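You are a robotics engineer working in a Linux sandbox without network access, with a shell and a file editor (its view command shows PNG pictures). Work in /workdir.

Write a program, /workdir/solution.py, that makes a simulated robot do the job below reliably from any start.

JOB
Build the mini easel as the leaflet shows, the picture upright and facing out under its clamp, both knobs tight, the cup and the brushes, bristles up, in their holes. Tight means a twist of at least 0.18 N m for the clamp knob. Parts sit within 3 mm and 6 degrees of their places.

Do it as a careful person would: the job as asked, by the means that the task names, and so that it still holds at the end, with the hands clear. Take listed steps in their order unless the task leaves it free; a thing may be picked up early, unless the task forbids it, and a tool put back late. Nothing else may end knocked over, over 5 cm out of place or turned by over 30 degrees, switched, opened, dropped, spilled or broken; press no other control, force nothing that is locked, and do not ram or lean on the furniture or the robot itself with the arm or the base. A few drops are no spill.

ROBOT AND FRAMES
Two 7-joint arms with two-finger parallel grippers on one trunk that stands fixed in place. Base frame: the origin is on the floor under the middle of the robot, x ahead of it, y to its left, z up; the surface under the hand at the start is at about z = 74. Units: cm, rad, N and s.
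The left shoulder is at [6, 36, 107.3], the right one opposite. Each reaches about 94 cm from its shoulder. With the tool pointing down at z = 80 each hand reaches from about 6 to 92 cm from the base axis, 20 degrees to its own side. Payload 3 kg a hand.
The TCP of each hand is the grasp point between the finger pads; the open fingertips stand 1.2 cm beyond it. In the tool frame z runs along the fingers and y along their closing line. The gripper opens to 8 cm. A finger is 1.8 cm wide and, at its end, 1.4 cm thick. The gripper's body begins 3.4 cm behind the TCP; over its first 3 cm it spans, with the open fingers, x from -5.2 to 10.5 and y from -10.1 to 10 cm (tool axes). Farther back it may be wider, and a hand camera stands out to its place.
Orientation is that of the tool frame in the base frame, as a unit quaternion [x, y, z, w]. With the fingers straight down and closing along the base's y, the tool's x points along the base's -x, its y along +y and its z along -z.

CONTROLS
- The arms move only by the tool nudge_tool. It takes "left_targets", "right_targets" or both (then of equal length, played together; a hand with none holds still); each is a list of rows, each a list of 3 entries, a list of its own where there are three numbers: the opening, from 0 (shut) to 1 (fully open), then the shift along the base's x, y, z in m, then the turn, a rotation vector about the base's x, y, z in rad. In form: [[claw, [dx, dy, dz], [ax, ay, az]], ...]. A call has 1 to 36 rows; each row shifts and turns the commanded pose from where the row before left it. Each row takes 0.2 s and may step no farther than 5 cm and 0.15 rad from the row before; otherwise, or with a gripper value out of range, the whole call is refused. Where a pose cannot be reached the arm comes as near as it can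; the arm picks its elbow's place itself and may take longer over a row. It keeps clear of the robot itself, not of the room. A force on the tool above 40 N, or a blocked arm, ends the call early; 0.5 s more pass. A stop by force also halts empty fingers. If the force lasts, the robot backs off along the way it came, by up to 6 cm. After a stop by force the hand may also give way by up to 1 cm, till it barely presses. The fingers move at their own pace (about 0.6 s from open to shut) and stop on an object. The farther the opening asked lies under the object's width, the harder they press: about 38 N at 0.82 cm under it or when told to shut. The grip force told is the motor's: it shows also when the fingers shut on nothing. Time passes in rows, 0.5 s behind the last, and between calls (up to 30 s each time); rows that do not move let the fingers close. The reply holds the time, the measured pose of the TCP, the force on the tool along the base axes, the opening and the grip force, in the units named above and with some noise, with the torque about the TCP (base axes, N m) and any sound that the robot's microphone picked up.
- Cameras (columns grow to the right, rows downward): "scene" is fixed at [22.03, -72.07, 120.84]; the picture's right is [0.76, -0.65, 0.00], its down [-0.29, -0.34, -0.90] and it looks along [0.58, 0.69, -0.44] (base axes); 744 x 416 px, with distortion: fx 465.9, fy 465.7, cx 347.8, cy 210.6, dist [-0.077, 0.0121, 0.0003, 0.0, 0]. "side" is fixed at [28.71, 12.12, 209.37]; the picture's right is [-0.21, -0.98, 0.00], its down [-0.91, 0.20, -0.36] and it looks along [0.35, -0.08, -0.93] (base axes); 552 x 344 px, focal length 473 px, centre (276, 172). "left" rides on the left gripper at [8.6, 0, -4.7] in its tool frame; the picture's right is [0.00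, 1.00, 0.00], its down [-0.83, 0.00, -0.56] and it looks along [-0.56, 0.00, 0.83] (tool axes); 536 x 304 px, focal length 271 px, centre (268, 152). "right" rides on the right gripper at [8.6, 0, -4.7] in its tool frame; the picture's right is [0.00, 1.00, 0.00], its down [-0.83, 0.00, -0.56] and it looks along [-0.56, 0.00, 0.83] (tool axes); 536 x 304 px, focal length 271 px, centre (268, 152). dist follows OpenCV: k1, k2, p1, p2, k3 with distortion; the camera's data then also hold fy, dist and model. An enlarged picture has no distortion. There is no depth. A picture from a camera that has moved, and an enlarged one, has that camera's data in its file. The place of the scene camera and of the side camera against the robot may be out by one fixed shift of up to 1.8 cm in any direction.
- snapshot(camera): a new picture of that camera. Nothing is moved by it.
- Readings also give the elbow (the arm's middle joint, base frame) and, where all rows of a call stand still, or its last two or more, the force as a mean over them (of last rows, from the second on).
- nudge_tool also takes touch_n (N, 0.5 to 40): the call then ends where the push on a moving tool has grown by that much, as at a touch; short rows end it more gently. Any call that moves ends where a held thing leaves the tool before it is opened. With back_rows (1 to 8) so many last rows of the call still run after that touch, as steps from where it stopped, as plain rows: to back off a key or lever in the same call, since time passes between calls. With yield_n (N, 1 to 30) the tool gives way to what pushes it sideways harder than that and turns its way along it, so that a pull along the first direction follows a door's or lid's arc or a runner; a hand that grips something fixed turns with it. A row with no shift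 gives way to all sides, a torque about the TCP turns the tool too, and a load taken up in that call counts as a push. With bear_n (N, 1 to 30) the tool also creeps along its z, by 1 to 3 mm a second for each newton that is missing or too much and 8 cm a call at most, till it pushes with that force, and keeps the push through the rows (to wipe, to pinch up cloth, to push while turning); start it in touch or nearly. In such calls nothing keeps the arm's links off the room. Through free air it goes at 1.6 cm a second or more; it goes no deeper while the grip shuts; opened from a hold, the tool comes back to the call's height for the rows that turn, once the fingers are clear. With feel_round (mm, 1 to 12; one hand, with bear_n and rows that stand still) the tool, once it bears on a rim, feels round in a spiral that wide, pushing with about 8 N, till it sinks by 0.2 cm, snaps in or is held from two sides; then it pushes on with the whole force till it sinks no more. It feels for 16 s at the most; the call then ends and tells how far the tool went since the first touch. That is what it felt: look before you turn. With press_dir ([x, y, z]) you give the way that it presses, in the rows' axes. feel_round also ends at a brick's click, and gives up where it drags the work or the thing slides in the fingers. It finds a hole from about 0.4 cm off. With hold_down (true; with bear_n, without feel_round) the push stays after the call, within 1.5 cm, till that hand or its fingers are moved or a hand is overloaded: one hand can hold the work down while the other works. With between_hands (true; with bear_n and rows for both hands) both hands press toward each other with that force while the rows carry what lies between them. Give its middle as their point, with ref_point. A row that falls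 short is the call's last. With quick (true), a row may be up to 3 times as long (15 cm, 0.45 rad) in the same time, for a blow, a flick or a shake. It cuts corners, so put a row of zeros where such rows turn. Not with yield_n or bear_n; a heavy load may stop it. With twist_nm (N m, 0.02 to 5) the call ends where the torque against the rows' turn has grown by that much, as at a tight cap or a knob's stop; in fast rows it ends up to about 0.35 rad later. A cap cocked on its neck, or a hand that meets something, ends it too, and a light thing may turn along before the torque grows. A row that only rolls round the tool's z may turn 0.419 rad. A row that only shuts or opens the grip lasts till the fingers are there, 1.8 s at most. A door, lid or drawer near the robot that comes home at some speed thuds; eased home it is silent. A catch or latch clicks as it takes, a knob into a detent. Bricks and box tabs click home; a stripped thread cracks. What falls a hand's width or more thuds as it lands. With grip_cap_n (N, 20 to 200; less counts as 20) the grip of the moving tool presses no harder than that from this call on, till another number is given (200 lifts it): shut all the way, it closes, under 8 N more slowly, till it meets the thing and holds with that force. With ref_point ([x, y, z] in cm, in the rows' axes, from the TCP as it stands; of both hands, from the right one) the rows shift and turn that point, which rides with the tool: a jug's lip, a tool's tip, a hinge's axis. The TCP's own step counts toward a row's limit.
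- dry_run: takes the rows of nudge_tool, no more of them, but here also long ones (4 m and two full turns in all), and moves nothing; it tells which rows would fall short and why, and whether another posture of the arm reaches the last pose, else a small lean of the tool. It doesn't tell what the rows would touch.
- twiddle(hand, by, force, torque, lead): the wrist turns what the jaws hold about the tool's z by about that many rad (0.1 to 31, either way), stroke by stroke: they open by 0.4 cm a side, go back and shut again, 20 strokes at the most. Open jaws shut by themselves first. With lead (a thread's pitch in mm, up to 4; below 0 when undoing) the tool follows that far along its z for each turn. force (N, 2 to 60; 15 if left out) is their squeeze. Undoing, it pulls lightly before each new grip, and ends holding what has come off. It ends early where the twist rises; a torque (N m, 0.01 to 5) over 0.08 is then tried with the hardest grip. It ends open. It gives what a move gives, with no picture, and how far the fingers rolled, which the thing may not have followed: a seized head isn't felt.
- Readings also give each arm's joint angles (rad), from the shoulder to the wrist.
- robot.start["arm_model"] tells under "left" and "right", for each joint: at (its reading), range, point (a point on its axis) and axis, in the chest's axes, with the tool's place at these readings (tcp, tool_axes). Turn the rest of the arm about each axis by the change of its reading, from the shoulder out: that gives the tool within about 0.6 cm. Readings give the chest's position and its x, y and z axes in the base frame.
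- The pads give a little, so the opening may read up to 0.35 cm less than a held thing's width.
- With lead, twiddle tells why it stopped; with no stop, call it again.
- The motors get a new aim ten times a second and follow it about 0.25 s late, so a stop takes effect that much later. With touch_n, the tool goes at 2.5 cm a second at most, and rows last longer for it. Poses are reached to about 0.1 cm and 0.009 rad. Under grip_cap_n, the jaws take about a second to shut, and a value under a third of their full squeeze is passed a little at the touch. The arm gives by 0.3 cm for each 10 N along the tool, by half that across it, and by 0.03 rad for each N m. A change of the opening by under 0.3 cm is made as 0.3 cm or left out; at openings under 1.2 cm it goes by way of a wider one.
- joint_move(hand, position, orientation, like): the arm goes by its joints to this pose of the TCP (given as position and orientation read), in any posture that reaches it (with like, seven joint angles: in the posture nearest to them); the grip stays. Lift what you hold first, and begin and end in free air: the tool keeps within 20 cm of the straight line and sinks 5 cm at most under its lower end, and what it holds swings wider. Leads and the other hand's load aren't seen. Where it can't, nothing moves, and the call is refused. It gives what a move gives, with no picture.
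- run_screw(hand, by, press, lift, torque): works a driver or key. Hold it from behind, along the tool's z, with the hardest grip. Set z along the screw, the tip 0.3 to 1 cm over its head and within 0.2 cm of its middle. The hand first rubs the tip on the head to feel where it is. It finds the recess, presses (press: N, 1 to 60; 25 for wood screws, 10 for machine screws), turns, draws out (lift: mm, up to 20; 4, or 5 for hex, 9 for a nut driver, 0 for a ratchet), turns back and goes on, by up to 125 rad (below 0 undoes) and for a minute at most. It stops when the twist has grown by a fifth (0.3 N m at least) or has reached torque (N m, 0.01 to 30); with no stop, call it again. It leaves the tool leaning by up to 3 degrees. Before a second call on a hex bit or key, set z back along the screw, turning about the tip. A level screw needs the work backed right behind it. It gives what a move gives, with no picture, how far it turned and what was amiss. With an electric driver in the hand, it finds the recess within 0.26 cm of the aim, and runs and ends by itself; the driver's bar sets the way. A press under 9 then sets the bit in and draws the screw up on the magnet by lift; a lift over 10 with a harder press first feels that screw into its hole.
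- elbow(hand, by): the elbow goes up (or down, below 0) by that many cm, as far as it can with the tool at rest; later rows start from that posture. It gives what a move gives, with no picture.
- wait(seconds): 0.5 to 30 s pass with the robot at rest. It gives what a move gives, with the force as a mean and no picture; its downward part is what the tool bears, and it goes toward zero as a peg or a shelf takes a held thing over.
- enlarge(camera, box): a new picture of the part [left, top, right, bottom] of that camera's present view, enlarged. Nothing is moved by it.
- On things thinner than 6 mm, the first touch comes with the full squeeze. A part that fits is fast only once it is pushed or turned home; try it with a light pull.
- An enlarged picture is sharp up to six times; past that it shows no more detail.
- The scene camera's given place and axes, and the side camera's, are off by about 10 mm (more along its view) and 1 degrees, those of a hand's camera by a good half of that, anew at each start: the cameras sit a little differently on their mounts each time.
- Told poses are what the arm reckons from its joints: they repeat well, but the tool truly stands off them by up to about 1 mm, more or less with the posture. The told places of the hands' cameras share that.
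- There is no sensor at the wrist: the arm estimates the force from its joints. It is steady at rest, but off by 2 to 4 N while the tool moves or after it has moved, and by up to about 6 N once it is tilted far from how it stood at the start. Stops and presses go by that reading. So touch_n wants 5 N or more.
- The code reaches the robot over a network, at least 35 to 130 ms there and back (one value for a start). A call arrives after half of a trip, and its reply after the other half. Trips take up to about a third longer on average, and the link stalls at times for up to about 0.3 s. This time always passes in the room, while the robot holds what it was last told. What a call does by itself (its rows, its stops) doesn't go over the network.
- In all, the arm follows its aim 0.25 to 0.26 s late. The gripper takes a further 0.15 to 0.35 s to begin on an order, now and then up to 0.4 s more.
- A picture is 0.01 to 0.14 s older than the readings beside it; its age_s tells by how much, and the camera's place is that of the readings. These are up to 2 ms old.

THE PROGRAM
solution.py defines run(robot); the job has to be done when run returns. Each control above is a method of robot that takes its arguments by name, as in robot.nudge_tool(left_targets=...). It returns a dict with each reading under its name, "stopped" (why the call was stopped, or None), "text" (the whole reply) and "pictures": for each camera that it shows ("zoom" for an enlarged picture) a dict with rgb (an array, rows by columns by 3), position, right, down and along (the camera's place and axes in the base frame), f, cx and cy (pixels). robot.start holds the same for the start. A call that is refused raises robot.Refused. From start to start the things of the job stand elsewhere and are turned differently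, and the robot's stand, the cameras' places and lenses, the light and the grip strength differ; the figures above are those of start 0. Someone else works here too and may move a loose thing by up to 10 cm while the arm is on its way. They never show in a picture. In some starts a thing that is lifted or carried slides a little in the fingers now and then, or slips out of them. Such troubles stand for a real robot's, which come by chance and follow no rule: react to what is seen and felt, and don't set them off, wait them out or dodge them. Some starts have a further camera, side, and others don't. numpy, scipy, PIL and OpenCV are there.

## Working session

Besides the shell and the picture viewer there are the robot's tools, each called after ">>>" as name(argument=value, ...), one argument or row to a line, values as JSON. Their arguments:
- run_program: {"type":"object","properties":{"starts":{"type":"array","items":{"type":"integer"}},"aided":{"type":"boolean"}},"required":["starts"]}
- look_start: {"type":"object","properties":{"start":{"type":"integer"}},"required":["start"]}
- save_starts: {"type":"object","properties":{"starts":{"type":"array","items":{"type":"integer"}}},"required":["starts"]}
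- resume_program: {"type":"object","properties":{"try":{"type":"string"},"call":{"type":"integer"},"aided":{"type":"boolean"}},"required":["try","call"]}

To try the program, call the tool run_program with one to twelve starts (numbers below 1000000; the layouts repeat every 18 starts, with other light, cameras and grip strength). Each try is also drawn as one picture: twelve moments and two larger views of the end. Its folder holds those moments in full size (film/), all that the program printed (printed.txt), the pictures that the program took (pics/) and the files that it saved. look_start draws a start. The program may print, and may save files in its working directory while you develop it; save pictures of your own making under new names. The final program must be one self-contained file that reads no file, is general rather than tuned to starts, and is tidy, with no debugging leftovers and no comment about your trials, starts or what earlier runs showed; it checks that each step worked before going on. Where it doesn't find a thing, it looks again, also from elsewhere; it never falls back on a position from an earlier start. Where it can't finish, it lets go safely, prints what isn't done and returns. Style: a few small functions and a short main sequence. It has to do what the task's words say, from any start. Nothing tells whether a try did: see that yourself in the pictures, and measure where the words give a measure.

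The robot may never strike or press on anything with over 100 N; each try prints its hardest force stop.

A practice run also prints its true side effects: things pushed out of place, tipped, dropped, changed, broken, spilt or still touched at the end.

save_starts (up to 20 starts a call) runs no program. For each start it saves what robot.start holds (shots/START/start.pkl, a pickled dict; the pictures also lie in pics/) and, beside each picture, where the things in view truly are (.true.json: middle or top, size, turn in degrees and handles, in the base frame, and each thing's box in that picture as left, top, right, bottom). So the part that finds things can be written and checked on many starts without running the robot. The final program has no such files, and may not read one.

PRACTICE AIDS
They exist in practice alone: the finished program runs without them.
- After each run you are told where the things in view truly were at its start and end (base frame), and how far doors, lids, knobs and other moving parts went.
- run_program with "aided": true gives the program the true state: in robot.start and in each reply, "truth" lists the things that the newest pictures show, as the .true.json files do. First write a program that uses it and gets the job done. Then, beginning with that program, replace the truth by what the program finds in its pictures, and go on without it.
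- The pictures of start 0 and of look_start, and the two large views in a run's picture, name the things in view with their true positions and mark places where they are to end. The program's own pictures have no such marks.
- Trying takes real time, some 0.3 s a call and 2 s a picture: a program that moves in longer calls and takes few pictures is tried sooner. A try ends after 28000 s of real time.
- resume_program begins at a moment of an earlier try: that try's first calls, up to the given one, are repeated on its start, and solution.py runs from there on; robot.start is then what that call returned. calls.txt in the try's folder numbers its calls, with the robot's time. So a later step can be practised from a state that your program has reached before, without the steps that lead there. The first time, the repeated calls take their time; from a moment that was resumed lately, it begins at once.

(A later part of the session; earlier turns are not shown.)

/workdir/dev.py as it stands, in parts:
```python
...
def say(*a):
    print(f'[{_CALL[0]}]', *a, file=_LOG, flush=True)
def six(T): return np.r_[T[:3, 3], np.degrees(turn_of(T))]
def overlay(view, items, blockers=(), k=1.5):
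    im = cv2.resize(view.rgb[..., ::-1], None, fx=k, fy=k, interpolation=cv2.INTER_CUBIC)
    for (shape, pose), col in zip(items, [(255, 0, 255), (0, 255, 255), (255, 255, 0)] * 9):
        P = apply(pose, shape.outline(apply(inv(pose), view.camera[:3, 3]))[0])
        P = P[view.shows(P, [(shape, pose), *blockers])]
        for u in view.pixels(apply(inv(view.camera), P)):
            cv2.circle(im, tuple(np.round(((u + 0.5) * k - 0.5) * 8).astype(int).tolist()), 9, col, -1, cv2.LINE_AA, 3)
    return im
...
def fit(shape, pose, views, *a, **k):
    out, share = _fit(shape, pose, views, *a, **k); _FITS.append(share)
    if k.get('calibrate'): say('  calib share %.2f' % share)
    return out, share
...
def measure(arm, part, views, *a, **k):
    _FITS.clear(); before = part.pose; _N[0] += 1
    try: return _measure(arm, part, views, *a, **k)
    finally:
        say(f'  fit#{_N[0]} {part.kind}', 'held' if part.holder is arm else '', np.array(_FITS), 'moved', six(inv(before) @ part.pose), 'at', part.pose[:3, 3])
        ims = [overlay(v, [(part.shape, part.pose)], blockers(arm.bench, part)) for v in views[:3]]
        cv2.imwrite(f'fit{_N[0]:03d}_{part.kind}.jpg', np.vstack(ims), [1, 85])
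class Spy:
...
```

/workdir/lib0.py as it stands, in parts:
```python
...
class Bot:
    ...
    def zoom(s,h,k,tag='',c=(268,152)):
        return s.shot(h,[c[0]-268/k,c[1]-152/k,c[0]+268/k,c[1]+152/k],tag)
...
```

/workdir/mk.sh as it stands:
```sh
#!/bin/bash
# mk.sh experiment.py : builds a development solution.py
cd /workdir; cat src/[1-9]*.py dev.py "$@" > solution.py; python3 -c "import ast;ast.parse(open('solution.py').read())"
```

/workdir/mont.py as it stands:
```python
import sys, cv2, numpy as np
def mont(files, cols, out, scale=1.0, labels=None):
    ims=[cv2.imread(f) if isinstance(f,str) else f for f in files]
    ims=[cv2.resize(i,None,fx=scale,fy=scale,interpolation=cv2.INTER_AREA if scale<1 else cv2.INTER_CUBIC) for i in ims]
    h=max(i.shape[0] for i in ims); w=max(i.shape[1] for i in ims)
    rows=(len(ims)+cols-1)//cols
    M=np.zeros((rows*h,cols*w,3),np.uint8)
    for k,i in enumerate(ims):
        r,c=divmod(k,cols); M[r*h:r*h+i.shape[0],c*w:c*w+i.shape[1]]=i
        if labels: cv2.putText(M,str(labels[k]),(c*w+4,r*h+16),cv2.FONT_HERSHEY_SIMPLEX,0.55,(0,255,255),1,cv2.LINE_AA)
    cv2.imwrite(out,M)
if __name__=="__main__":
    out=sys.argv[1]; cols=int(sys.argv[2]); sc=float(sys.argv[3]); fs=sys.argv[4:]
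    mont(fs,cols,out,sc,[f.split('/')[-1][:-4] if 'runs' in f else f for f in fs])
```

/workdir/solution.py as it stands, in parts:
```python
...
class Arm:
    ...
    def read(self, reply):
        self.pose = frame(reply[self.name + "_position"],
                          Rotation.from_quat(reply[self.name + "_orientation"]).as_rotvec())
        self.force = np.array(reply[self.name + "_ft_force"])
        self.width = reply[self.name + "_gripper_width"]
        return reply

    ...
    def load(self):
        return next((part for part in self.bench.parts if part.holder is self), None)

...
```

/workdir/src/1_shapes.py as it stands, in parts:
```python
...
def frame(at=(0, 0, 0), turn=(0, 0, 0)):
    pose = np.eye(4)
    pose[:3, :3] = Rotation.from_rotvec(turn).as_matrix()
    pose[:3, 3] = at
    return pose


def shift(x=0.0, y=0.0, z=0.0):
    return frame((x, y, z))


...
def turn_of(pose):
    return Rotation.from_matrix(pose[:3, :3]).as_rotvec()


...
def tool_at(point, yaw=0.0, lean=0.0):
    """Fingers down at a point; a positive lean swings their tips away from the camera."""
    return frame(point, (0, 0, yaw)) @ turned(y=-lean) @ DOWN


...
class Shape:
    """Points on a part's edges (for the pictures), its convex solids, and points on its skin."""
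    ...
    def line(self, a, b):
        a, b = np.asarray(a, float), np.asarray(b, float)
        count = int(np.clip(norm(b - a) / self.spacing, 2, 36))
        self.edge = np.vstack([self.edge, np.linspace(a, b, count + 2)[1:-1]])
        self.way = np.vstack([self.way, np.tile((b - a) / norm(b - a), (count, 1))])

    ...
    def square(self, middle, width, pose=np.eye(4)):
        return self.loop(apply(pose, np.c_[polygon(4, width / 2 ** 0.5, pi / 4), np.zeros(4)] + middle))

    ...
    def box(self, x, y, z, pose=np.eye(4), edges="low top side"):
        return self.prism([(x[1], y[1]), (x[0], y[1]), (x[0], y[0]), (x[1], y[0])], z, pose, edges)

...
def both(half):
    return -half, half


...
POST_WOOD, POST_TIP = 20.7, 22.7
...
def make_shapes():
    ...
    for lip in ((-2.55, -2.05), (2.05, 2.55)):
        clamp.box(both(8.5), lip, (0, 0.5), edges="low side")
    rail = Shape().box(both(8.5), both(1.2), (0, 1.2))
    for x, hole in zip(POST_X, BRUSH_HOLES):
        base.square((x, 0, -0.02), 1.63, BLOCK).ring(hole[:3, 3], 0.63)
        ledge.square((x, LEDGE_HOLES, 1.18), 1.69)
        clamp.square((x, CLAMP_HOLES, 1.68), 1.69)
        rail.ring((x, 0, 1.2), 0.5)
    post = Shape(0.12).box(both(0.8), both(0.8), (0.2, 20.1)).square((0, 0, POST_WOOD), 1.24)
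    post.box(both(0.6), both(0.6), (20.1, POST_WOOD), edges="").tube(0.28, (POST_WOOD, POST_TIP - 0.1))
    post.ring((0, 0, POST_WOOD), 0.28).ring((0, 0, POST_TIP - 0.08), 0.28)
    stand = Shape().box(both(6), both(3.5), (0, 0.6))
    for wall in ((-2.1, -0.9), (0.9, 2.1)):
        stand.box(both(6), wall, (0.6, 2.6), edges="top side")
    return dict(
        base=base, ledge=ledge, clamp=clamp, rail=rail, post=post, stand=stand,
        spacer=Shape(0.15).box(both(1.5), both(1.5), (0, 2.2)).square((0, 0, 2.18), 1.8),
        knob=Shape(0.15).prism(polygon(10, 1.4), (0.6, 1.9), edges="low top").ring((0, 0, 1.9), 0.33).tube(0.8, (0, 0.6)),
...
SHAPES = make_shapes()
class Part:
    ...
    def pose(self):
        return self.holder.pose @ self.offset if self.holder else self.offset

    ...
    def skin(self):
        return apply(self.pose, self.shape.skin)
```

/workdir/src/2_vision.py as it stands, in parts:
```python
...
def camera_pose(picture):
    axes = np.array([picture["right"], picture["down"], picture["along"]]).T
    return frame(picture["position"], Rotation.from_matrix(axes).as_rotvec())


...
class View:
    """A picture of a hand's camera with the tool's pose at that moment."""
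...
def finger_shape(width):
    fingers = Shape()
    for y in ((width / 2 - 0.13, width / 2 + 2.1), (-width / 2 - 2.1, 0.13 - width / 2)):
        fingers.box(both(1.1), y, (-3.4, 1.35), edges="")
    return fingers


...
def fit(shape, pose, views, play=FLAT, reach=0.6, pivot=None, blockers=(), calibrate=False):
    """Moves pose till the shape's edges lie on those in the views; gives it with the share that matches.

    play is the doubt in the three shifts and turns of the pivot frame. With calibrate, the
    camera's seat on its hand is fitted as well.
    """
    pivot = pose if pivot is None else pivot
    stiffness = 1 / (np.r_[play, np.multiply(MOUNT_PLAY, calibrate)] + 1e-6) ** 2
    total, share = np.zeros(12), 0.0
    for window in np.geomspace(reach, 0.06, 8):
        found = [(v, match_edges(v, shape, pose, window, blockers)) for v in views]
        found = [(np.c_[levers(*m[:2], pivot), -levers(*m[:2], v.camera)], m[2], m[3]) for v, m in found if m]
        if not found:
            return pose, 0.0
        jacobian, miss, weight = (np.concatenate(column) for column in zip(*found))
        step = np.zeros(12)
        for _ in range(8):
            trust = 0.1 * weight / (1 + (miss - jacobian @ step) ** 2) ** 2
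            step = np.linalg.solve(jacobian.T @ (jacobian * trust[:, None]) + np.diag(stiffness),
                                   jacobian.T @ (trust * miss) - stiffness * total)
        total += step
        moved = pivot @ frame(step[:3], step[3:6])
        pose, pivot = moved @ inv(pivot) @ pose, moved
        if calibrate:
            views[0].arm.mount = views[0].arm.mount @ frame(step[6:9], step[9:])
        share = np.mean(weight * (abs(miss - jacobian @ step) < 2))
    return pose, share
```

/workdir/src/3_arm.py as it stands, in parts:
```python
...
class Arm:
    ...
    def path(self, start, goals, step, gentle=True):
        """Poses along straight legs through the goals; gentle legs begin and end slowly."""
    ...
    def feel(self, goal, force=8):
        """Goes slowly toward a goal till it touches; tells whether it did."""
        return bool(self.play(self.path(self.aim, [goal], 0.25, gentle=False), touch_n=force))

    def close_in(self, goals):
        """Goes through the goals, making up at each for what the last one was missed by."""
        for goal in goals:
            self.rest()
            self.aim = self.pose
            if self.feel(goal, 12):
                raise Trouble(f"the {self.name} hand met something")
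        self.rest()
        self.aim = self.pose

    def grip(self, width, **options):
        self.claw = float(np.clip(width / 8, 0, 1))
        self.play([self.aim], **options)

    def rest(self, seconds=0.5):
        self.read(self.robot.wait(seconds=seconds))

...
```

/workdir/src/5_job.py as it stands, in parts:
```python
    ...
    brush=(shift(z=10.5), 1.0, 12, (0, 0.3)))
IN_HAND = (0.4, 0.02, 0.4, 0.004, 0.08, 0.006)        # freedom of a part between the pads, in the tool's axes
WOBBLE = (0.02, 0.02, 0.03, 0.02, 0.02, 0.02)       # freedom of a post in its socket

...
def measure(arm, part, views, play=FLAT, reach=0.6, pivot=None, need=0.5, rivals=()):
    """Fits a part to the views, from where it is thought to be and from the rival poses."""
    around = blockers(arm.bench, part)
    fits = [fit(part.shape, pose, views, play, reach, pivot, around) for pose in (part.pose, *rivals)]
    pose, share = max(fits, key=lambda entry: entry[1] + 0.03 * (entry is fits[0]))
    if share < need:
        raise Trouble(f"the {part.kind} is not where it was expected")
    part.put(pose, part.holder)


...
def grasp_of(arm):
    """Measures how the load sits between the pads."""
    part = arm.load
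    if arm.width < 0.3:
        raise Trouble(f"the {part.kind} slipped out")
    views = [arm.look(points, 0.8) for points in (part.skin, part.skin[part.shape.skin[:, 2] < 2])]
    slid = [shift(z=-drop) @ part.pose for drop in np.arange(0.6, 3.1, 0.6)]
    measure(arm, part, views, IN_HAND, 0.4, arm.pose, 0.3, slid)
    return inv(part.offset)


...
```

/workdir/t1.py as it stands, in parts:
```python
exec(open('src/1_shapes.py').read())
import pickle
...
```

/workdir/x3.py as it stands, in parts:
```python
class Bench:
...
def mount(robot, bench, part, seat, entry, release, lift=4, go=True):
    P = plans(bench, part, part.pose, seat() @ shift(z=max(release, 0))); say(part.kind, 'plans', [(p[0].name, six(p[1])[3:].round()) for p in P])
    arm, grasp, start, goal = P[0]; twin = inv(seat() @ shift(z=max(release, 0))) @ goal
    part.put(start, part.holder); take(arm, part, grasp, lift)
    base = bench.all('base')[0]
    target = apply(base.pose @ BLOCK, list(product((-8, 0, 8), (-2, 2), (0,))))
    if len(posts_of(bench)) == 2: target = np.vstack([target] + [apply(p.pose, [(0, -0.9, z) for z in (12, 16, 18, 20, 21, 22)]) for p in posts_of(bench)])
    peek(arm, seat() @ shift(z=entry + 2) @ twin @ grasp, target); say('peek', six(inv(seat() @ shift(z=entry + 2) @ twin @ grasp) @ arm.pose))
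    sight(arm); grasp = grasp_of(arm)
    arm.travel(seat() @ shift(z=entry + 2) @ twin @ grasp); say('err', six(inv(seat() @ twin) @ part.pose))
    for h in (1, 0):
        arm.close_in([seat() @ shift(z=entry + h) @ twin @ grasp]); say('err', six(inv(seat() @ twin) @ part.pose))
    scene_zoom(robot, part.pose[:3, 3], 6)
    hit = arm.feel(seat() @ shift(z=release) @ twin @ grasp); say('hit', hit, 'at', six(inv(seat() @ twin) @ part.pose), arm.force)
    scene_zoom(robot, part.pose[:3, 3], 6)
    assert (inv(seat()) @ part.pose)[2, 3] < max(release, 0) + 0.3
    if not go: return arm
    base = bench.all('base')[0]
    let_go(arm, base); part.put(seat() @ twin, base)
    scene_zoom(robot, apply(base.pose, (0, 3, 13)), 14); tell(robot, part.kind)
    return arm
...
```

>>> run_program(
  starts=[2],
  aided=true,
)

```text
start 2: the program crashed; ended at 149 s after 88 calls; force stops 0; side effects: easel post is still touched; picture: runs/016_start2/film.png
truly, at the start (base frame, cm): easel base middle [49.5, 8.2, 76.7], turned -85.0 degrees; easel post middle [57.6, 44.0, 85.7], turned -76.0 degrees; spacer block middle [34.4, -4.3, 75.1], turned -88.0 degrees; stubby brush middle [60.2, 33.8, 81.1], turned -76.0 degrees; easel post middle [59.0, 38.7, 85.7], turned -76.0 degrees; spacer block middle [66.0, 19.6, 75.1], turned -120.0 degrees; stubby brush middle [61.2, 29.4, 81.1], turned -76.0 degrees; canvas ledge middle [41.4, 34.8, 74.9], turned 171.0 degrees; posy canvas middle [61.0, -20.9, 80.1], turned -89.0 degrees; canvas clamp middle [47.6, -19.2, 74.8], turned -116.0 degrees; top rail middle [32.4, -20.9, 74.6], turned 128.0 degrees; dipping cup middle [36.2, 25.8, 76.4], turned 90.0 degrees; clamp knob middle [63.6, 1.3, 74.9],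 turned -50.0 degrees; clamp knob middle [64.9, -5.0, 74.9], turned 171.0 degrees; parts holder middle [59.4, 36.7, 75.5], turned -76.0 degrees; canvas holder middle [61.0, -20.9, 75.3], turned -89.0 degrees
truly, at the end (base frame, cm): easel base middle [49.5, 8.2, 76.7], turned -85.0 degrees; easel post middle [53.7, 14.7, 86.8], turned 5.0 degrees; spacer block middle [34.4, -4.3, 75.1], turned -88.0 degrees; stubby brush middle [60.2, 33.8, 81.1], turned -76.0 degrees; easel post middle [55.4, 2.6, 90.3], turned -85.0 degrees; spacer block middle [66.0, 19.6, 75.1], turned -120.0 degrees; stubby brush middle [61.2, 29.4, 81.1], turned -76.0 degrees; canvas ledge middle [41.4, 34.8, 74.9], turned 171.0 degrees; posy canvas middle [61.0, -20.9, 80.1], turned -89.0 degrees; canvas clamp middle [47.6, -19.2, 74.8], turned -116.0 degrees; top rail middle [32.4, -20.9, 74.6], turned 128.0 degrees; dipping cup middle [36.2, 25.8, 76.4], turned 90.0 degrees; clamp knob middle [63.6, 1.3, 74.9], turned -50.0 degrees; clamp knob middle [64.9, -5.0, 74.9], turned 171.0 degrees; canvas holder middle [61.0, -20.9, 75.3], turned -89.0 degrees; easel leaflet middle [80.9, -24.8, 87.3], turned -97.0 degrees
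Traceback (most recent call last):
  File "solution.py", line 799, in run
    bench = stage1(robot); stage2(robot, bench)
  File "solution.py", line 788, in stage1
    mount(robot, bench, post, lambda: base.pose @ BLOCK @ shift(x, 0, -3.6), 4.0, -0.5, 5)
    ~~~~~^^^^^^^^^^^^^^^^^^^^^^^^^^^^^^^^^^^^^^^^^^^^^^^^^^^^^^^^^^^^^^^^^^^^^^^^^^^^^^^^^
  File "solution.py", line 771, in mount
    arm.close_in([seat() @ shift(z=entry + h) @ twin @ grasp]); say('err', six(inv(seat() @ twin) @ part.pose))
    ~~~~~~~~~~~~^^^^^^^^^^^^^^^^^^^^^^^^^^^^^^^^^^^^^^^^^^^^^^
  File "solution.py", line 507, in close_in
    raise Trouble(f"the {self.name} hand met something")
<run_path>.Trouble: the left hand met something
```

```bash
cd /workdir; d=runs/016_start2; tail -n +7 $d/log.txt | cut -c1-230;  python3 mont.py view/a.png 3 0.65 $d/fit001_post.jpg $d/fit003_post.jpg $d/fit004_post.jpg $d/fit006_post.jpg $d/fit007_post.jpg $d/film/11*
```

```text
[40] post plans [('left', array([  0., 166.,   0.])), ('left', array([  0., 180.,   0.]))]
[44]   fit#1 post  [0.61] moved [ 0.04  0.01  0.   -0.08  0.24 -0.28] at [57.62 43.97 74.4 ]
[50] peek [ 6.89  8.76 -6.52  0.2  -0.03 -0.21]
[51]   fit#2 base  [0.87] moved [ 0.08  0.    0.   -0.   -0.   -0.02] at [49.45  8.17 74.02]
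[53]   fit#3 post held [1.   0.83 0.44 0.43 0.38 0.35] moved [-0.02 -0.06  0.18 -0.15 -0.53  0.06] at [44.51 22.47 87.66]
[55] err [ 0.02  0.05  5.97  0.   -0.23  0.09]
[58] err [-0.15 -0.13  5.02 -0.2   0.36  0.05]
[61] err [-0.02  0.09  4.02  0.24  0.11  0.14]
[63]    > nudge_tool {'touch_n': 8} stopped in row 19 (left hand): the force on the tool changed by as much as was asked; the commanded pose now l []
[63] hit True at [ 0.17  0.06  0.18  0.09 -0.34 -0.36] [ 0.5 -0.3  1.7]
[67]    TRUE {'name': 'easel post', 'centre': [53.7, 14.7, 86.8], 'yaw': 5.0, 'tilt': 11, 'foot_top_z': [75.5, 98.1]}
[67]    TRUE {'name': 'easel post', 'centre': [59.0, 38.7, 85.7], 'yaw': -76.0, 'tilt': 0, 'foot_top_z': [74.4, 97.1]}
[67] post plans [('left', array([  0., 180.,   0.])), ('left', array([  0., 166.,   0.]))]
[71]   fit#4 post  [0.62] moved [-0.02  0.    0.    0.1   0.13  1.27] at [58.98 38.7  74.4 ]
[77] peek [-3.57  7.65 -6.77  0.23  0.   -0.11]
[78]   fit#5 base  [0.83] moved [ 0.01 -0.02 -0.   -0.   -0.    0.03] at [49.43  8.16 74.02]
[79]   fit#6 post  [0.63] moved [-0.01 -0.    0.   -0.2   0.73 -0.1 ] at [51.58 14.39 75.58]
[79] tip [-6.08  0.28 19.1 ]
[81]   fit#7 post held [0.98 0.94 0.83 0.65 0.47 0.41] moved [-0.58 -0.07  0.02 -0.18  1.74  0.03] at [57.17 10.41 87.66]
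[83] err [-0.08  0.03  6.05 -0.12  0.13  0.02]
[86] err [-0.05 -0.05  4.99 -0.12  0.13  0.02]
[88]    > nudge_tool {'touch_n': 12} stopped in row 4 (left hand): the force on the tool changed by as much as was asked; the commanded pose now li []
```

View /workdir/view/a.png

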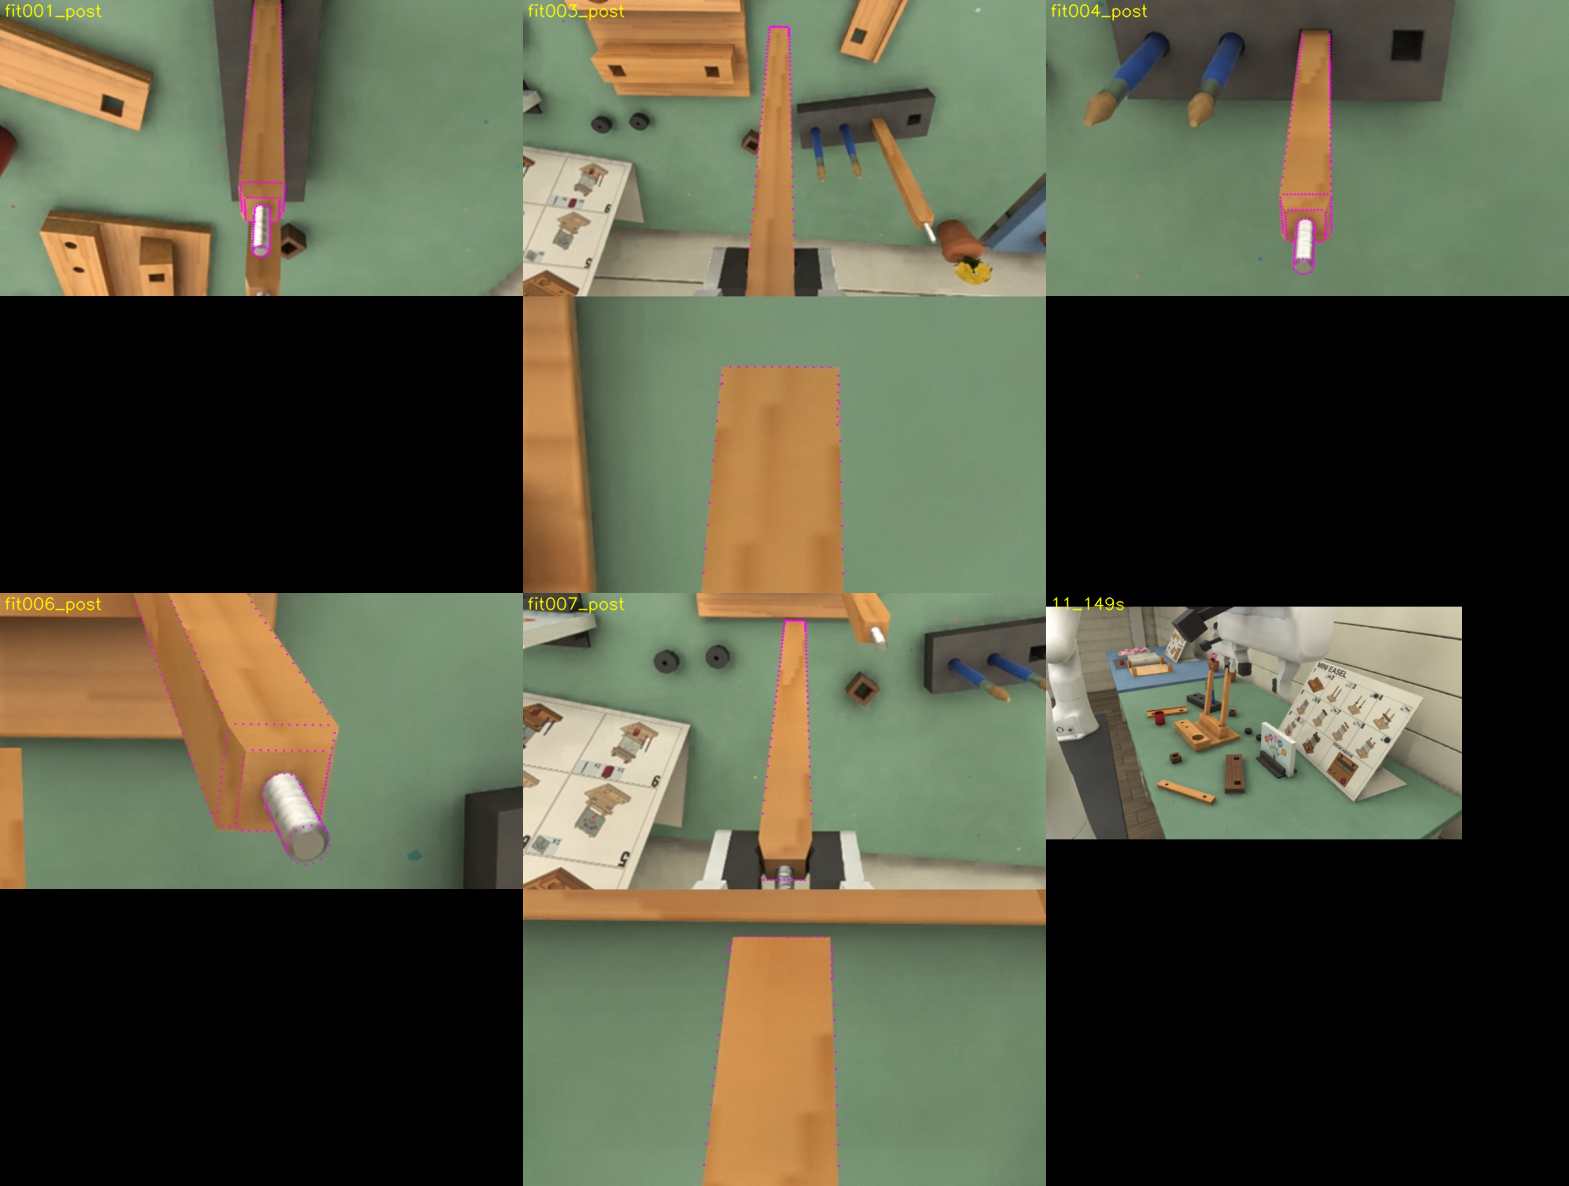

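```bash
cd /workdir; python3 - <<'E'
s=open('src/1_shapes.py').read()
s=s.replace('''    post = Shape(0.12).box(both(0.8), both(0.8), (0.2, 20.1)).square((0, 0, POST_WOOD), 1.24)
''','''    post = Shape(0.12).box(both(0.8), both(0.8), (0.2, 20.1), edges="low side").square((0, 0, POST_WOOD), 1.24)
    for x, y in product((-1, 1), repeat=2):
        post.line((0.8 * x, 0.8 * y, 20.1), (0.62 * x, 0.62 * y, POST_WOOD))
''')
open('src/1_shapes.py','w').write(s)
s=open('src/2_vision.py').read()
s=s.replace('''((width / 2 - 0.13, width / 2 + 2.1), (-width / 2 - 2.1, 0.13 - width / 2))''','''((width / 2 + 0.1, width / 2 + 2.1), (-width / 2 - 2.1, -width / 2 - 0.1))''')
s=s.replace('''gives it with the share that matches.''','''gives it with the match of each edge point.''')
s=s.replace('''    total, share = np.zeros(12), 0.0
''','''    total = np.zeros(12)
''').replace("return pose, 0.0","return pose, np.zeros(1)").replace('''        share = np.mean(weight * (abs(miss - jacobian @ step) < 2))
    return pose, share''','''    return pose, weight * (abs(miss - jacobian @ step) < 2)''')
open('src/2_vision.py','w').write(s)
s=open('src/5_job.py').read()
s=s.replace('''    pose, share = max(fits, key=lambda entry: entry[1] + 0.03 * (entry is fits[0]))
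    if share < need:''','''    pose, match = max(fits, key=lambda entry: (entry[1] - 0.3).sum() + 2 * (entry is fits[0]))
    if match.mean() < need:''')
open('src/5_job.py','w').write(s)
s=open('dev.py').read()
s=s.replace("_FITS.append(share)","_FITS.append('%.2f/%.0f' % (share.mean(), (share - 0.3).sum()))").replace("'  calib share %.2f' % share","'  calib share %.2f' % share.mean()").replace("np.array(_FITS)","' '.join(_FITS)")
open('dev.py','w').write(s)
E
./mk.sh x3.py; ls runs/016_start2/pics | grep png | tail -12 | tr '\n' ' ';  ls runs/012_start2/pics | grep png | tail -3
cat > off.py <<'E'
import os, json; _cwd=os.getcwd(); os.makedirs('/tmp/o',exist_ok=True); os.chdir('/tmp/o')
exec(open('/workdir/solution.py').read()); os.chdir(_cwd)
def picture(path):
    p=json.load(open(path+'.json')); p=p.get('camera',p) if 'position' not in p else p
    p['rgb']=cv2.imread(path+'.png')[...,::-1].copy(); return p
class Rb:
    def __init__(s,n): s.start=pickle.load(open(f'/workdir/shots/{n}/start.pkl','rb'))
E
cat > t3.py <<'E'
exec(open('off.py').read())
b=Bench(Rb(2)); L=b.arms[0]; L.mount=L.told_mount@frame((0.41,-0.66,-0.94),np.radians((-0.09,-0.13,-0.21)))
import sys,glob
ims=[]
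for run,idx,w,z in (('016',[-9,-8],1.54,19.55),('016',[-2,-1],1.54,19.55),('012',[-1],0.5,19.8)):
    fs=sorted(glob.glob(f'runs/{run}_start2/pics/*zoom.png')); views=[]
    if run=='016' and idx[0]==-9: idx=[14,15]
    for i in idx:
        p=picture(fs[i][:-4]); L.pose=camera_pose(p)@inv(L.told_mount); L.width=w; views.append(View(L,p))
    lean=0.25 if idx[0]==14 or run=='012' else 0
    T=views[0].tool; pose=T@inv(shift(z=z)@tool_at((0,0,0),0,lean))
    res=[]
    for drop in np.arange(0,3.1,0.6):
        out,m=fit(SHAPES['post'],pose@shift(z=-drop),views,IN_HAND,0.4,T); res.append(((m-.3).sum(),out))
        print(run,drop.round(1),m.mean().round(2),(m-.3).sum().round(),six(inv(pose)@out))
    ims.append(overlay(views[0],[(SHAPES['post'],max(res,key=lambda r:r[0])[1])],k=2)[:,330:740])
cv2.imwrite('view/a.png',np.hstack(ims))
E
python3 t3.py
```

```text
054_zoom.png 063_zoom.png 064_zoom.png 065_zoom.png 076_zoom.png 078_zoom.png 082_zoom.png 086_zoom.png 096_zoom.png 097_zoom.png 098_zoom.png 099_zoom.png 054_zoom.png
063_zoom.png
064_zoom.png
016 0.0 1.0 97.0 [-0.05 -0.01  0.18 -0.04 -0.24  0.  ]
016 0.6 0.97 97.0 [ 0.17 -0.   -0.3  -0.02 -0.93  0.  ]
016 1.2 0.61 65.0 [ 0.49  0.01 -1.01  0.02 -1.75 -0.01]
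016 1.8 0.41 25.0 [-0.09 -0.01 -1.72 -0.04 -0.01  0.  ]
016 2.4 0.4 22.0 [-0.11 -0.01 -2.38 -0.04  0.06  0.  ]
016 3.0 0.36 14.0 [-0.11 -0.01 -2.97 -0.04  0.08  0.01]
016 0.0 0.95 101.0 [-0.53 -0.02 -0.22 -0.06  1.16  0.01]
016 0.6 0.95 113.0 [-0.4  -0.02 -0.6  -0.06  0.74  0.01]
016 1.2 0.94 141.0 [-0.21 -0.02 -1.16 -0.08  0.03 -0.  ]
016 1.8 0.83 120.0 [-0.14 -0.02 -1.35 -0.07 -0.25  0.01]
016 2.4 0.68 91.0 [-0.21 -0.02 -1.9  -0.07  0.1   0.01]
016 3.0 0.59 77.0 [ 0.06 -0.02 -2.72 -0.05 -0.94  0.  ]
012 0.0 0.84 48.0 [ 0.05  0.03  0.02  0.07  0.06 -0.04]
012 0.6 0.8 52.0 [ 0.06  0.03 -0.61  0.07  0.01 -0.04]
012 1.2 0.9 72.0 [-0.35  0.04 -1.22  0.1   1.59 -0.06]
012 1.8 0.88 76.0 [-0.12  0.04 -1.81  0.08  0.75 -0.05]
012 2.4 0.82 80.0 [ 0.14  0.03 -2.45  0.06 -0.23 -0.04]
012 3.0 0.57 54.0 [ 0.33  0.03 -2.87  0.06 -0.9  -0.04]
```

View /workdir/view/a.png

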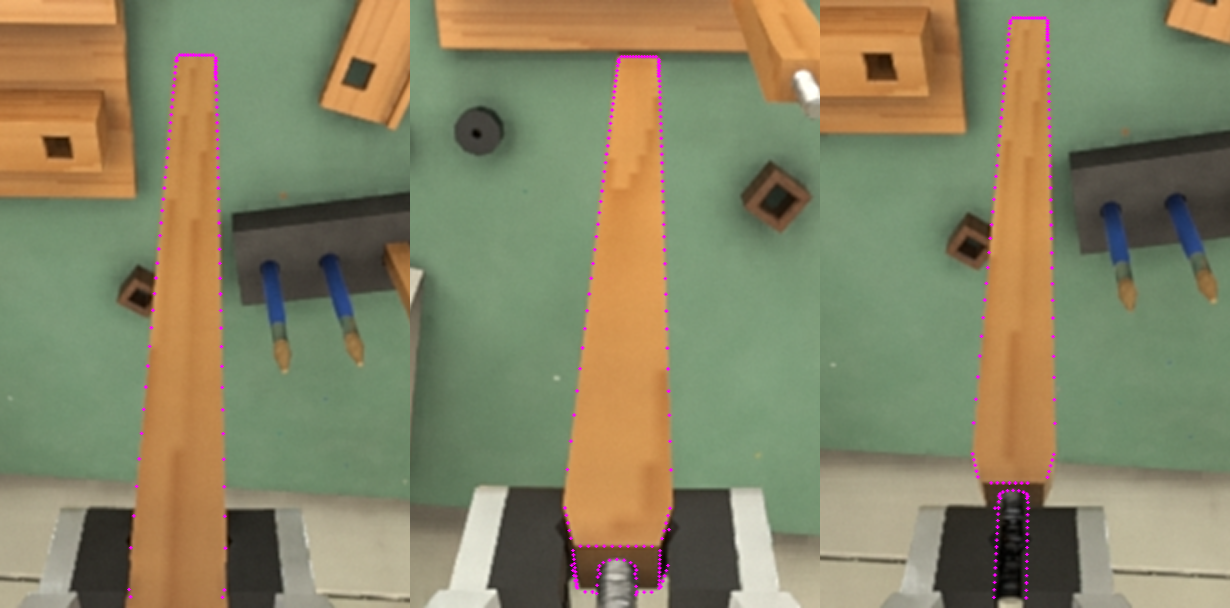

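```bash
cd /workdir; cat > x4.py <<'E'
def run(robot):
    robot = Spy(robot); b = Bench(robot); L = b.arms[0]; rng = np.random.default_rng(1)
    def raw(poses, **o):
        rows = [[1.0, ((q - p)[:3, 3] / 100).tolist(), turn_of(q @ inv(p)).tolist()] for p, q in zip([L.aim] + poses, poses)]
        L.read(robot.nudge_tool(left_targets=rows, **o)); L.aim = poses[-1]
    def err(g): L.rest(); return six(inv(g) @ L.pose)
    raw(L.path(L.aim, [tool_at((45, 15, 112))], 4))
    E = {}
    for i in range(8):
        g = tool_at((45, 10, 108) + rng.uniform(-4, 4, 3), rng.uniform(-1.5, 0.5), rng.uniform(-0.17, 0.1))
        up = lambda h: g @ shift(z=-h)
        raw(L.path(L.aim, [up(2)], 3)); E.setdefault('eased', []).append(err(up(2)))
        L.rest(2); E.setdefault('eased+2s', []).append(err(up(2)))
        raw(L.path(L.aim, [up(1)], 0.25, False), touch_n=12); E.setdefault('slow1', []).append(err(up(1)))
        raw(L.path(L.aim, [up(0)], 0.25, False), touch_n=12); E.setdefault('slow2', []).append(err(up(0)))
        raw([up(-0.5), up(-1)]); E.setdefault('mid', []).append(err(up(-1)))
        raw([up(-2)]); E.setdefault('fast', []).append(err(up(-2)))
        raw([up(-2) @ shift(x=0.06)]); E.setdefault('x.06', []).append(err(up(-2)))
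        raw([up(-2) @ shift(x=0.2)]); E.setdefault('x.2', []).append(err(up(-2)))
        raw([up(-2)] * 5); E.setdefault('back', []).append(err(up(-2)))
    for k, v in E.items(): print(k.ljust(9), 'mean', np.mean(v, 0), 'sd', np.std(v, 0))
E
./mk.sh x3.py x4.py
```

```text
(no output)
```

>>> run_program(
  starts=[2],
  aided=true,
)

```text
start 2: the program ran to its end; ended at 194 s after 145 calls; force stops 1, the hardest at 40 N; side effects: none; picture: runs/017_start2/film.png
truly, at the start (base frame, cm): easel base middle [49.5, 8.2, 76.7], turned -85.0 degrees; easel post middle [57.6, 44.0, 85.7], turned -76.0 degrees; spacer block middle [34.4, -4.3, 75.1], turned -88.0 degrees; stubby brush middle [60.2, 33.8, 81.1], turned -76.0 degrees; easel post middle [59.0, 38.7, 85.7], turned -76.0 degrees; spacer block middle [66.0, 19.6, 75.1], turned -120.0 degrees; stubby brush middle [61.2, 29.4, 81.1], turned -76.0 degrees; canvas ledge middle [41.4, 34.8, 74.9], turned 171.0 degrees; posy canvas middle [61.0, -20.9, 80.1], turned -89.0 degrees; canvas clamp middle [47.6, -19.2, 74.8], turned -116.0 degrees; top rail middle [32.4, -20.9, 74.6], turned 128.0 degrees; dipping cup middle [36.2, 25.8, 76.4], turned 90.0 degrees; clamp knob middle [63.6, 1.3, 74.9], turned -50.0 degrees; clamp knob middle [64.9, -5.0, 74.9], turned 171.0 degrees; parts holder middle [59.4, 36.7, 75.5], turned -76.0 degrees; canvas holder middle [61.0, -20.9, 75.3], turned -89.0 degrees
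truly, at the end (base frame, cm): easel base middle [49.5, 8.2, 76.7], turned -85.0 degrees; easel post middle [57.6, 44.0, 85.7], turned -76.0 degrees; spacer block middle [34.4, -4.3, 75.1], turned -88.0 degrees; stubby brush middle [60.2, 33.8, 81.1], turned -76.0 degrees; easel post middle [59.0, 38.7, 85.7], turned -76.0 degrees; spacer block middle [66.0, 19.6, 75.1], turned -120.0 degrees; stubby brush middle [61.2, 29.4, 81.1], turned -76.0 degrees; canvas ledge middle [41.4, 34.8, 74.9], turned 171.0 degrees; posy canvas middle [61.0, -20.9, 80.1], turned -89.0 degrees; canvas clamp middle [47.6, -19.2, 74.8], turned -116.0 degrees; top rail middle [32.4, -20.9, 74.6], turned 128.0 degrees; dipping cup middle [36.2, 25.8, 76.4], turned 90.0 degrees; clamp knob middle [63.6, 1.3, 74.9], turned -50.0 degrees; clamp knob middle [64.9, -5.0, 74.9], turned 171.0 degrees; canvas holder middle [61.0, -20.9, 75.3], turned -89.0 degrees; easel leaflet middle [80.9, -24.8, 87.3], turned -97.0 degrees
eased     mean [ 0.27 -0.37 -0.39  1.04 -1.45  3.07] sd [0.5  0.5  0.73 1.56 1.48 2.94]
eased+2s  mean [ 0.27 -0.37 -0.39  1.04 -1.45  3.07] sd [0.5  0.5  0.73 1.56 1.48 2.94]
slow1     mean [ 0.24 -0.37 -0.48  1.3  -1.54  3.04] sd [0.51 0.48 0.67 1.37 1.47 2.95]
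slow2     mean [ 0.26 -0.4  -0.52  1.47 -1.56  3.  ] sd [0.5  0.48 0.64 1.33 1.54 2.97]
mid       mean [ 0.25 -0.4  -0.53  1.58 -1.58  3.01] sd [0.48 0.47 0.66 1.41 1.57 2.98]
fast      mean [ 0.26 -0.4  -0.67  1.63 -1.6   3.04] sd [0.46 0.48 0.71 1.43 1.57 3.01]
x.06      mean [ 0.29 -0.41 -0.66  1.6  -1.58  3.04] sd [0.48 0.48 0.71 1.44 1.55 3.01]
x.2       mean [ 0.43 -0.4  -0.65  1.56 -1.59  3.02] sd [0.48 0.49 0.72 1.48 1.58 3.02]
back      mean [ 0.26 -0.41 -0.65  1.54 -1.6   3.06] sd [0.46 0.48 0.73 1.49 1.56 2.98]
```

```bash
cd /workdir; cut -c1-330 runs/017_start2/log.txt | head -5; sed -i 's/^    raw(L.path(L.aim, \[tool_at((45, 15, 112))\], 4))/    b.arms[1].park(); raw(L.path(L.aim, [tool_at((45, 15, 112))], 4))/; s/tool_at((45, 10, 108)/tool_at((48, 10, 110)/' x4.py; ./mk.sh x3.py x4.py
```

```text
[84]    > nudge_tool {} stopped in row 1 (left hand): the force on the tool passed its limit at 40 N (the readings are from after the  []
```

>>> run_program(
  starts=[2],
  aided=true,
)

```text
start 2: the program ran to its end; ended at 197 s after 147 calls; force stops 0; side effects: none; picture: runs/018_start2/film.png
truly, at the start (base frame, cm): easel base middle [49.5, 8.2, 76.7], turned -85.0 degrees; easel post middle [57.6, 44.0, 85.7], turned -76.0 degrees; spacer block middle [34.4, -4.3, 75.1], turned -88.0 degrees; stubby brush middle [60.2, 33.8, 81.1], turned -76.0 degrees; easel post middle [59.0, 38.7, 85.7], turned -76.0 degrees; spacer block middle [66.0, 19.6, 75.1], turned -120.0 degrees; stubby brush middle [61.2, 29.4, 81.1], turned -76.0 degrees; canvas ledge middle [41.4, 34.8, 74.9], turned 171.0 degrees; posy canvas middle [61.0, -20.9, 80.1], turned -89.0 degrees; canvas clamp middle [47.6, -19.2, 74.8], turned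 -116.0 degrees; top rail middle [32.4, -20.9, 74.6], turned 128.0 degrees; dipping cup middle [36.2, 25.8, 76.4], turned 90.0 degrees; clamp knob middle [63.6, 1.3, 74.9], turned -50.0 degrees; clamp knob middle [64.9, -5.0, 74.9], turned 171.0 degrees; parts holder middle [59.4, 36.7, 75.5], turned -76.0 degrees; canvas holder middle [61.0, -20.9, 75.3], turned -89.0 degrees
truly, at the end (base frame, cm): easel base middle [49.5, 8.2, 76.7], turned -85.0 degrees; easel post middle [57.6, 44.0, 85.7], turned -76.0 degrees; spacer block middle [34.4, -4.3, 75.1], turned -88.0 degrees; stubby brush middle [60.2, 33.8, 81.1], turned -76.0 degrees; easel post middle [59.0, 38.7, 85.7], turned -76.0 degrees; spacer block middle [66.0, 19.6, 75.1], turned -120.0 degrees; stubby brush middle [61.2, 29.4, 81.1], turned -76.0 degrees; canvas ledge middle [41.4, 34.8, 74.9], turned 171.0 degrees; posy canvas middle [61.0, -20.9, 80.1], turned -89.0 degrees; canvas clamp middle [47.6, -19.2, 74.8], turned -116.0 degrees; top rail middle [32.4, -20.9, 74.6], turned 128.0 degrees; dipping cup middle [36.2, 25.8, 76.4], turned 90.0 degrees; clamp knob middle [63.6, 1.3, 74.9], turned -50.0 degrees; clamp knob middle [64.9, -5.0, 74.9], turned 171.0 degrees; canvas holder middle [61.0, -20.9, 75.3], turned -89.0 degrees
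eased     mean [ 0.06  0.01  0.1  -0.04  0.06 -0.06] sd [0.04 0.05 0.05 0.08 0.13 0.2 ]
eased+2s  mean [ 0.06  0.01  0.11 -0.04  0.06 -0.06] sd [0.04 0.05 0.05 0.08 0.13 0.2 ]
slow1     mean [ 0.08  0.02  0.1  -0.05  0.07 -0.06] sd [0.04 0.05 0.05 0.09 0.13 0.2 ]
slow2     mean [ 0.05  0.03  0.1  -0.05  0.07 -0.06] sd [0.04 0.04 0.04 0.09 0.13 0.2 ]
mid       mean [ 0.04  0.03  0.11 -0.07  0.06 -0.  ] sd [0.05 0.05 0.06 0.12 0.12 0.15]
fast      mean [ 0.06  0.04  0.1  -0.06  0.07 -0.  ] sd [0.04 0.05 0.05 0.09 0.13 0.15]
x.06      mean [ 0.09  0.02  0.11 -0.06  0.07 -0.  ] sd [0.04 0.07 0.05 0.09 0.13 0.15]
x.2       mean [ 0.23  0.04  0.13 -0.07  0.07 -0.  ] sd [0.04 0.05 0.05 0.1  0.14 0.15]
back      mean [ 0.06  0.02  0.11 -0.07  0.07 -0.  ] sd [0.04 0.05 0.06 0.1  0.14 0.15]
```

```bash
cd /workdir
python3 - <<'E'
s=open('src/3_arm.py').read()
a=s.index('    def close_in(self'); b=s.index('    def grip(self')
s=s[:a]+'''    def bring(self, seat, force=8):
        """Shifts the load's origin to a seat's without turning; tells whether it touched on the way."""
        touched = self.feel(shift(*(seat - self.load.pose)[:3, 3]) @ self.aim, force)
        self.rest()
        return touched

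'''+s[b:]
open('src/3_arm.py','w').write(s)
s=open('src/5_job.py').read()
s=s.replace('''IN_HAND = (0.4, 0.02, 0.4, 0.004, 0.08, 0.006)        # freedom of a part between the pads, in the tool's axes
''','')
s=s.replace('''np.arange(0.6, 3.1, 0.6)]
    measure(arm, part, views, IN_HAND, 0.4, arm.pose, 0.3, slid)''','''np.arange(0.5, 3.1, 0.5)]
    play = 0.2, 0.02, 0.15, 0.004, 0.3 / max(4, part.shape.skin[:, 2].max()), 0.006
    measure(arm, part, views, play, 0.4, arm.pose, 0.3, slid)''')
open('src/5_job.py','w').write(s)
s=open('x3.py').read()
s=s.replace('''    for h in (1, 0):
        arm.close_in([seat() @ shift(z=entry + h) @ twin @ grasp]); say('err', six(inv(seat() @ twin) @ part.pose))
''','''    for h in (0.5, 0):
        assert not arm.bring(seat() @ shift(z=entry + h), 12); say('err', six(inv(seat() @ twin) @ part.pose))
''').replace("hit = arm.feel(seat() @ shift(z=release) @ twin @ grasp)","hit = arm.bring(seat() @ shift(z=release))")
s=s.replace("< max(release, 0) + 0.3","< max(release, 0) + 0.4")
open('x3.py','w').write(s)
E
./mk.sh x3.py
```

```text
(no output)
```

>>> run_program(
  starts=[2],
  aided=true,
)

```text
start 2: the program crashed; ended at 200 s after 120 calls; force stops 0; side effects: none; picture: runs/019_start2/film.png
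truly, at the start (base frame, cm): easel base middle [49.5, 8.2, 76.7], turned -85.0 degrees; easel post middle [57.6, 44.0, 85.7], turned -76.0 degrees; spacer block middle [34.4, -4.3, 75.1], turned -88.0 degrees; stubby brush middle [60.2, 33.8, 81.1], turned -76.0 degrees; easel post middle [59.0, 38.7, 85.7], turned -76.0 degrees; spacer block middle [66.0, 19.6, 75.1], turned -120.0 degrees; stubby brush middle [61.2, 29.4, 81.1], turned -76.0 degrees; canvas ledge middle [41.4, 34.8, 74.9], turned 171.0 degrees; posy canvas middle [61.0, -20.9, 80.1], turned -89.0 degrees; canvas clamp middle [47.6, -19.2, 74.8], turned -116.0 degrees; top rail middle [32.4, -20.9, 74.6], turned 128.0 degrees; dipping cup middle [36.2, 25.8, 76.4], turned 90.0 degrees; clamp knob middle [63.6, 1.3, 74.9], turned -50.0 degrees; clamp knob middle [64.9, -5.0, 74.9], turned 171.0 degrees; parts holder middle [59.4, 36.7, 75.5], turned -76.0 degrees; canvas holder middle [61.0, -20.9, 75.3], turned -89.0 degrees
truly, at the end (base frame, cm): easel base middle [49.5, 8.2, 76.7], turned -85.0 degrees; easel post middle [53.7, 14.7, 86.8], turned 5.0 degrees; spacer block middle [52.5, 14.6, 80.2], turned 4.0 degrees; stubby brush middle [60.2, 33.8, 81.1], turned -76.0 degrees; easel post middle [54.8, 2.7, 86.8], turned -85.0 degrees; spacer block middle [66.0, 19.6, 75.1], turned -120.0 degrees; stubby brush middle [61.2, 29.4, 81.1], turned -76.0 degrees; canvas ledge middle [41.4, 34.8, 74.9], turned 171.0 degrees; posy canvas middle [61.0, -20.9, 80.1], turned -89.0 degrees; canvas clamp middle [47.6, -19.2, 74.8], turned -116.0 degrees; top rail middle [32.4, -20.9, 74.6], turned 128.0 degrees; dipping cup middle [36.2, 25.8, 76.4], turned 90.0 degrees; clamp knob middle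 [63.6, 1.3, 74.9], turned -50.0 degrees; clamp knob middle [64.9, -5.0, 74.9], turned 171.0 degrees; parts holder middle [59.4, 36.7, 75.5], turned -76.0 degrees; canvas holder middle [61.0, -20.9, 75.3], turned -89.0 degrees
Traceback (most recent call last):
  File "solution.py", line 796, in run
    bench = stage1(robot); stage2(robot, bench)
                           ~~~~~~^^^^^^^^^^^^^^
  File "solution.py", line 790, in stage2
    mount(robot, bench, spacer, lambda: post.pose @ shift(z=3.6), 19.4, 14.7)
    ~~~~~^^^^^^^^^^^^^^^^^^^^^^^^^^^^^^^^^^^^^^^^^^^^^^^^^^^^^^^^^^^^^^^^^^^^
  File "solution.py", line 759, in mount
    arm, grasp, start, goal = P[0]; twin = inv(seat() @ shift(z=max(release, 0))) @ goal
                              ~^^^
IndexError: list index out of range
```

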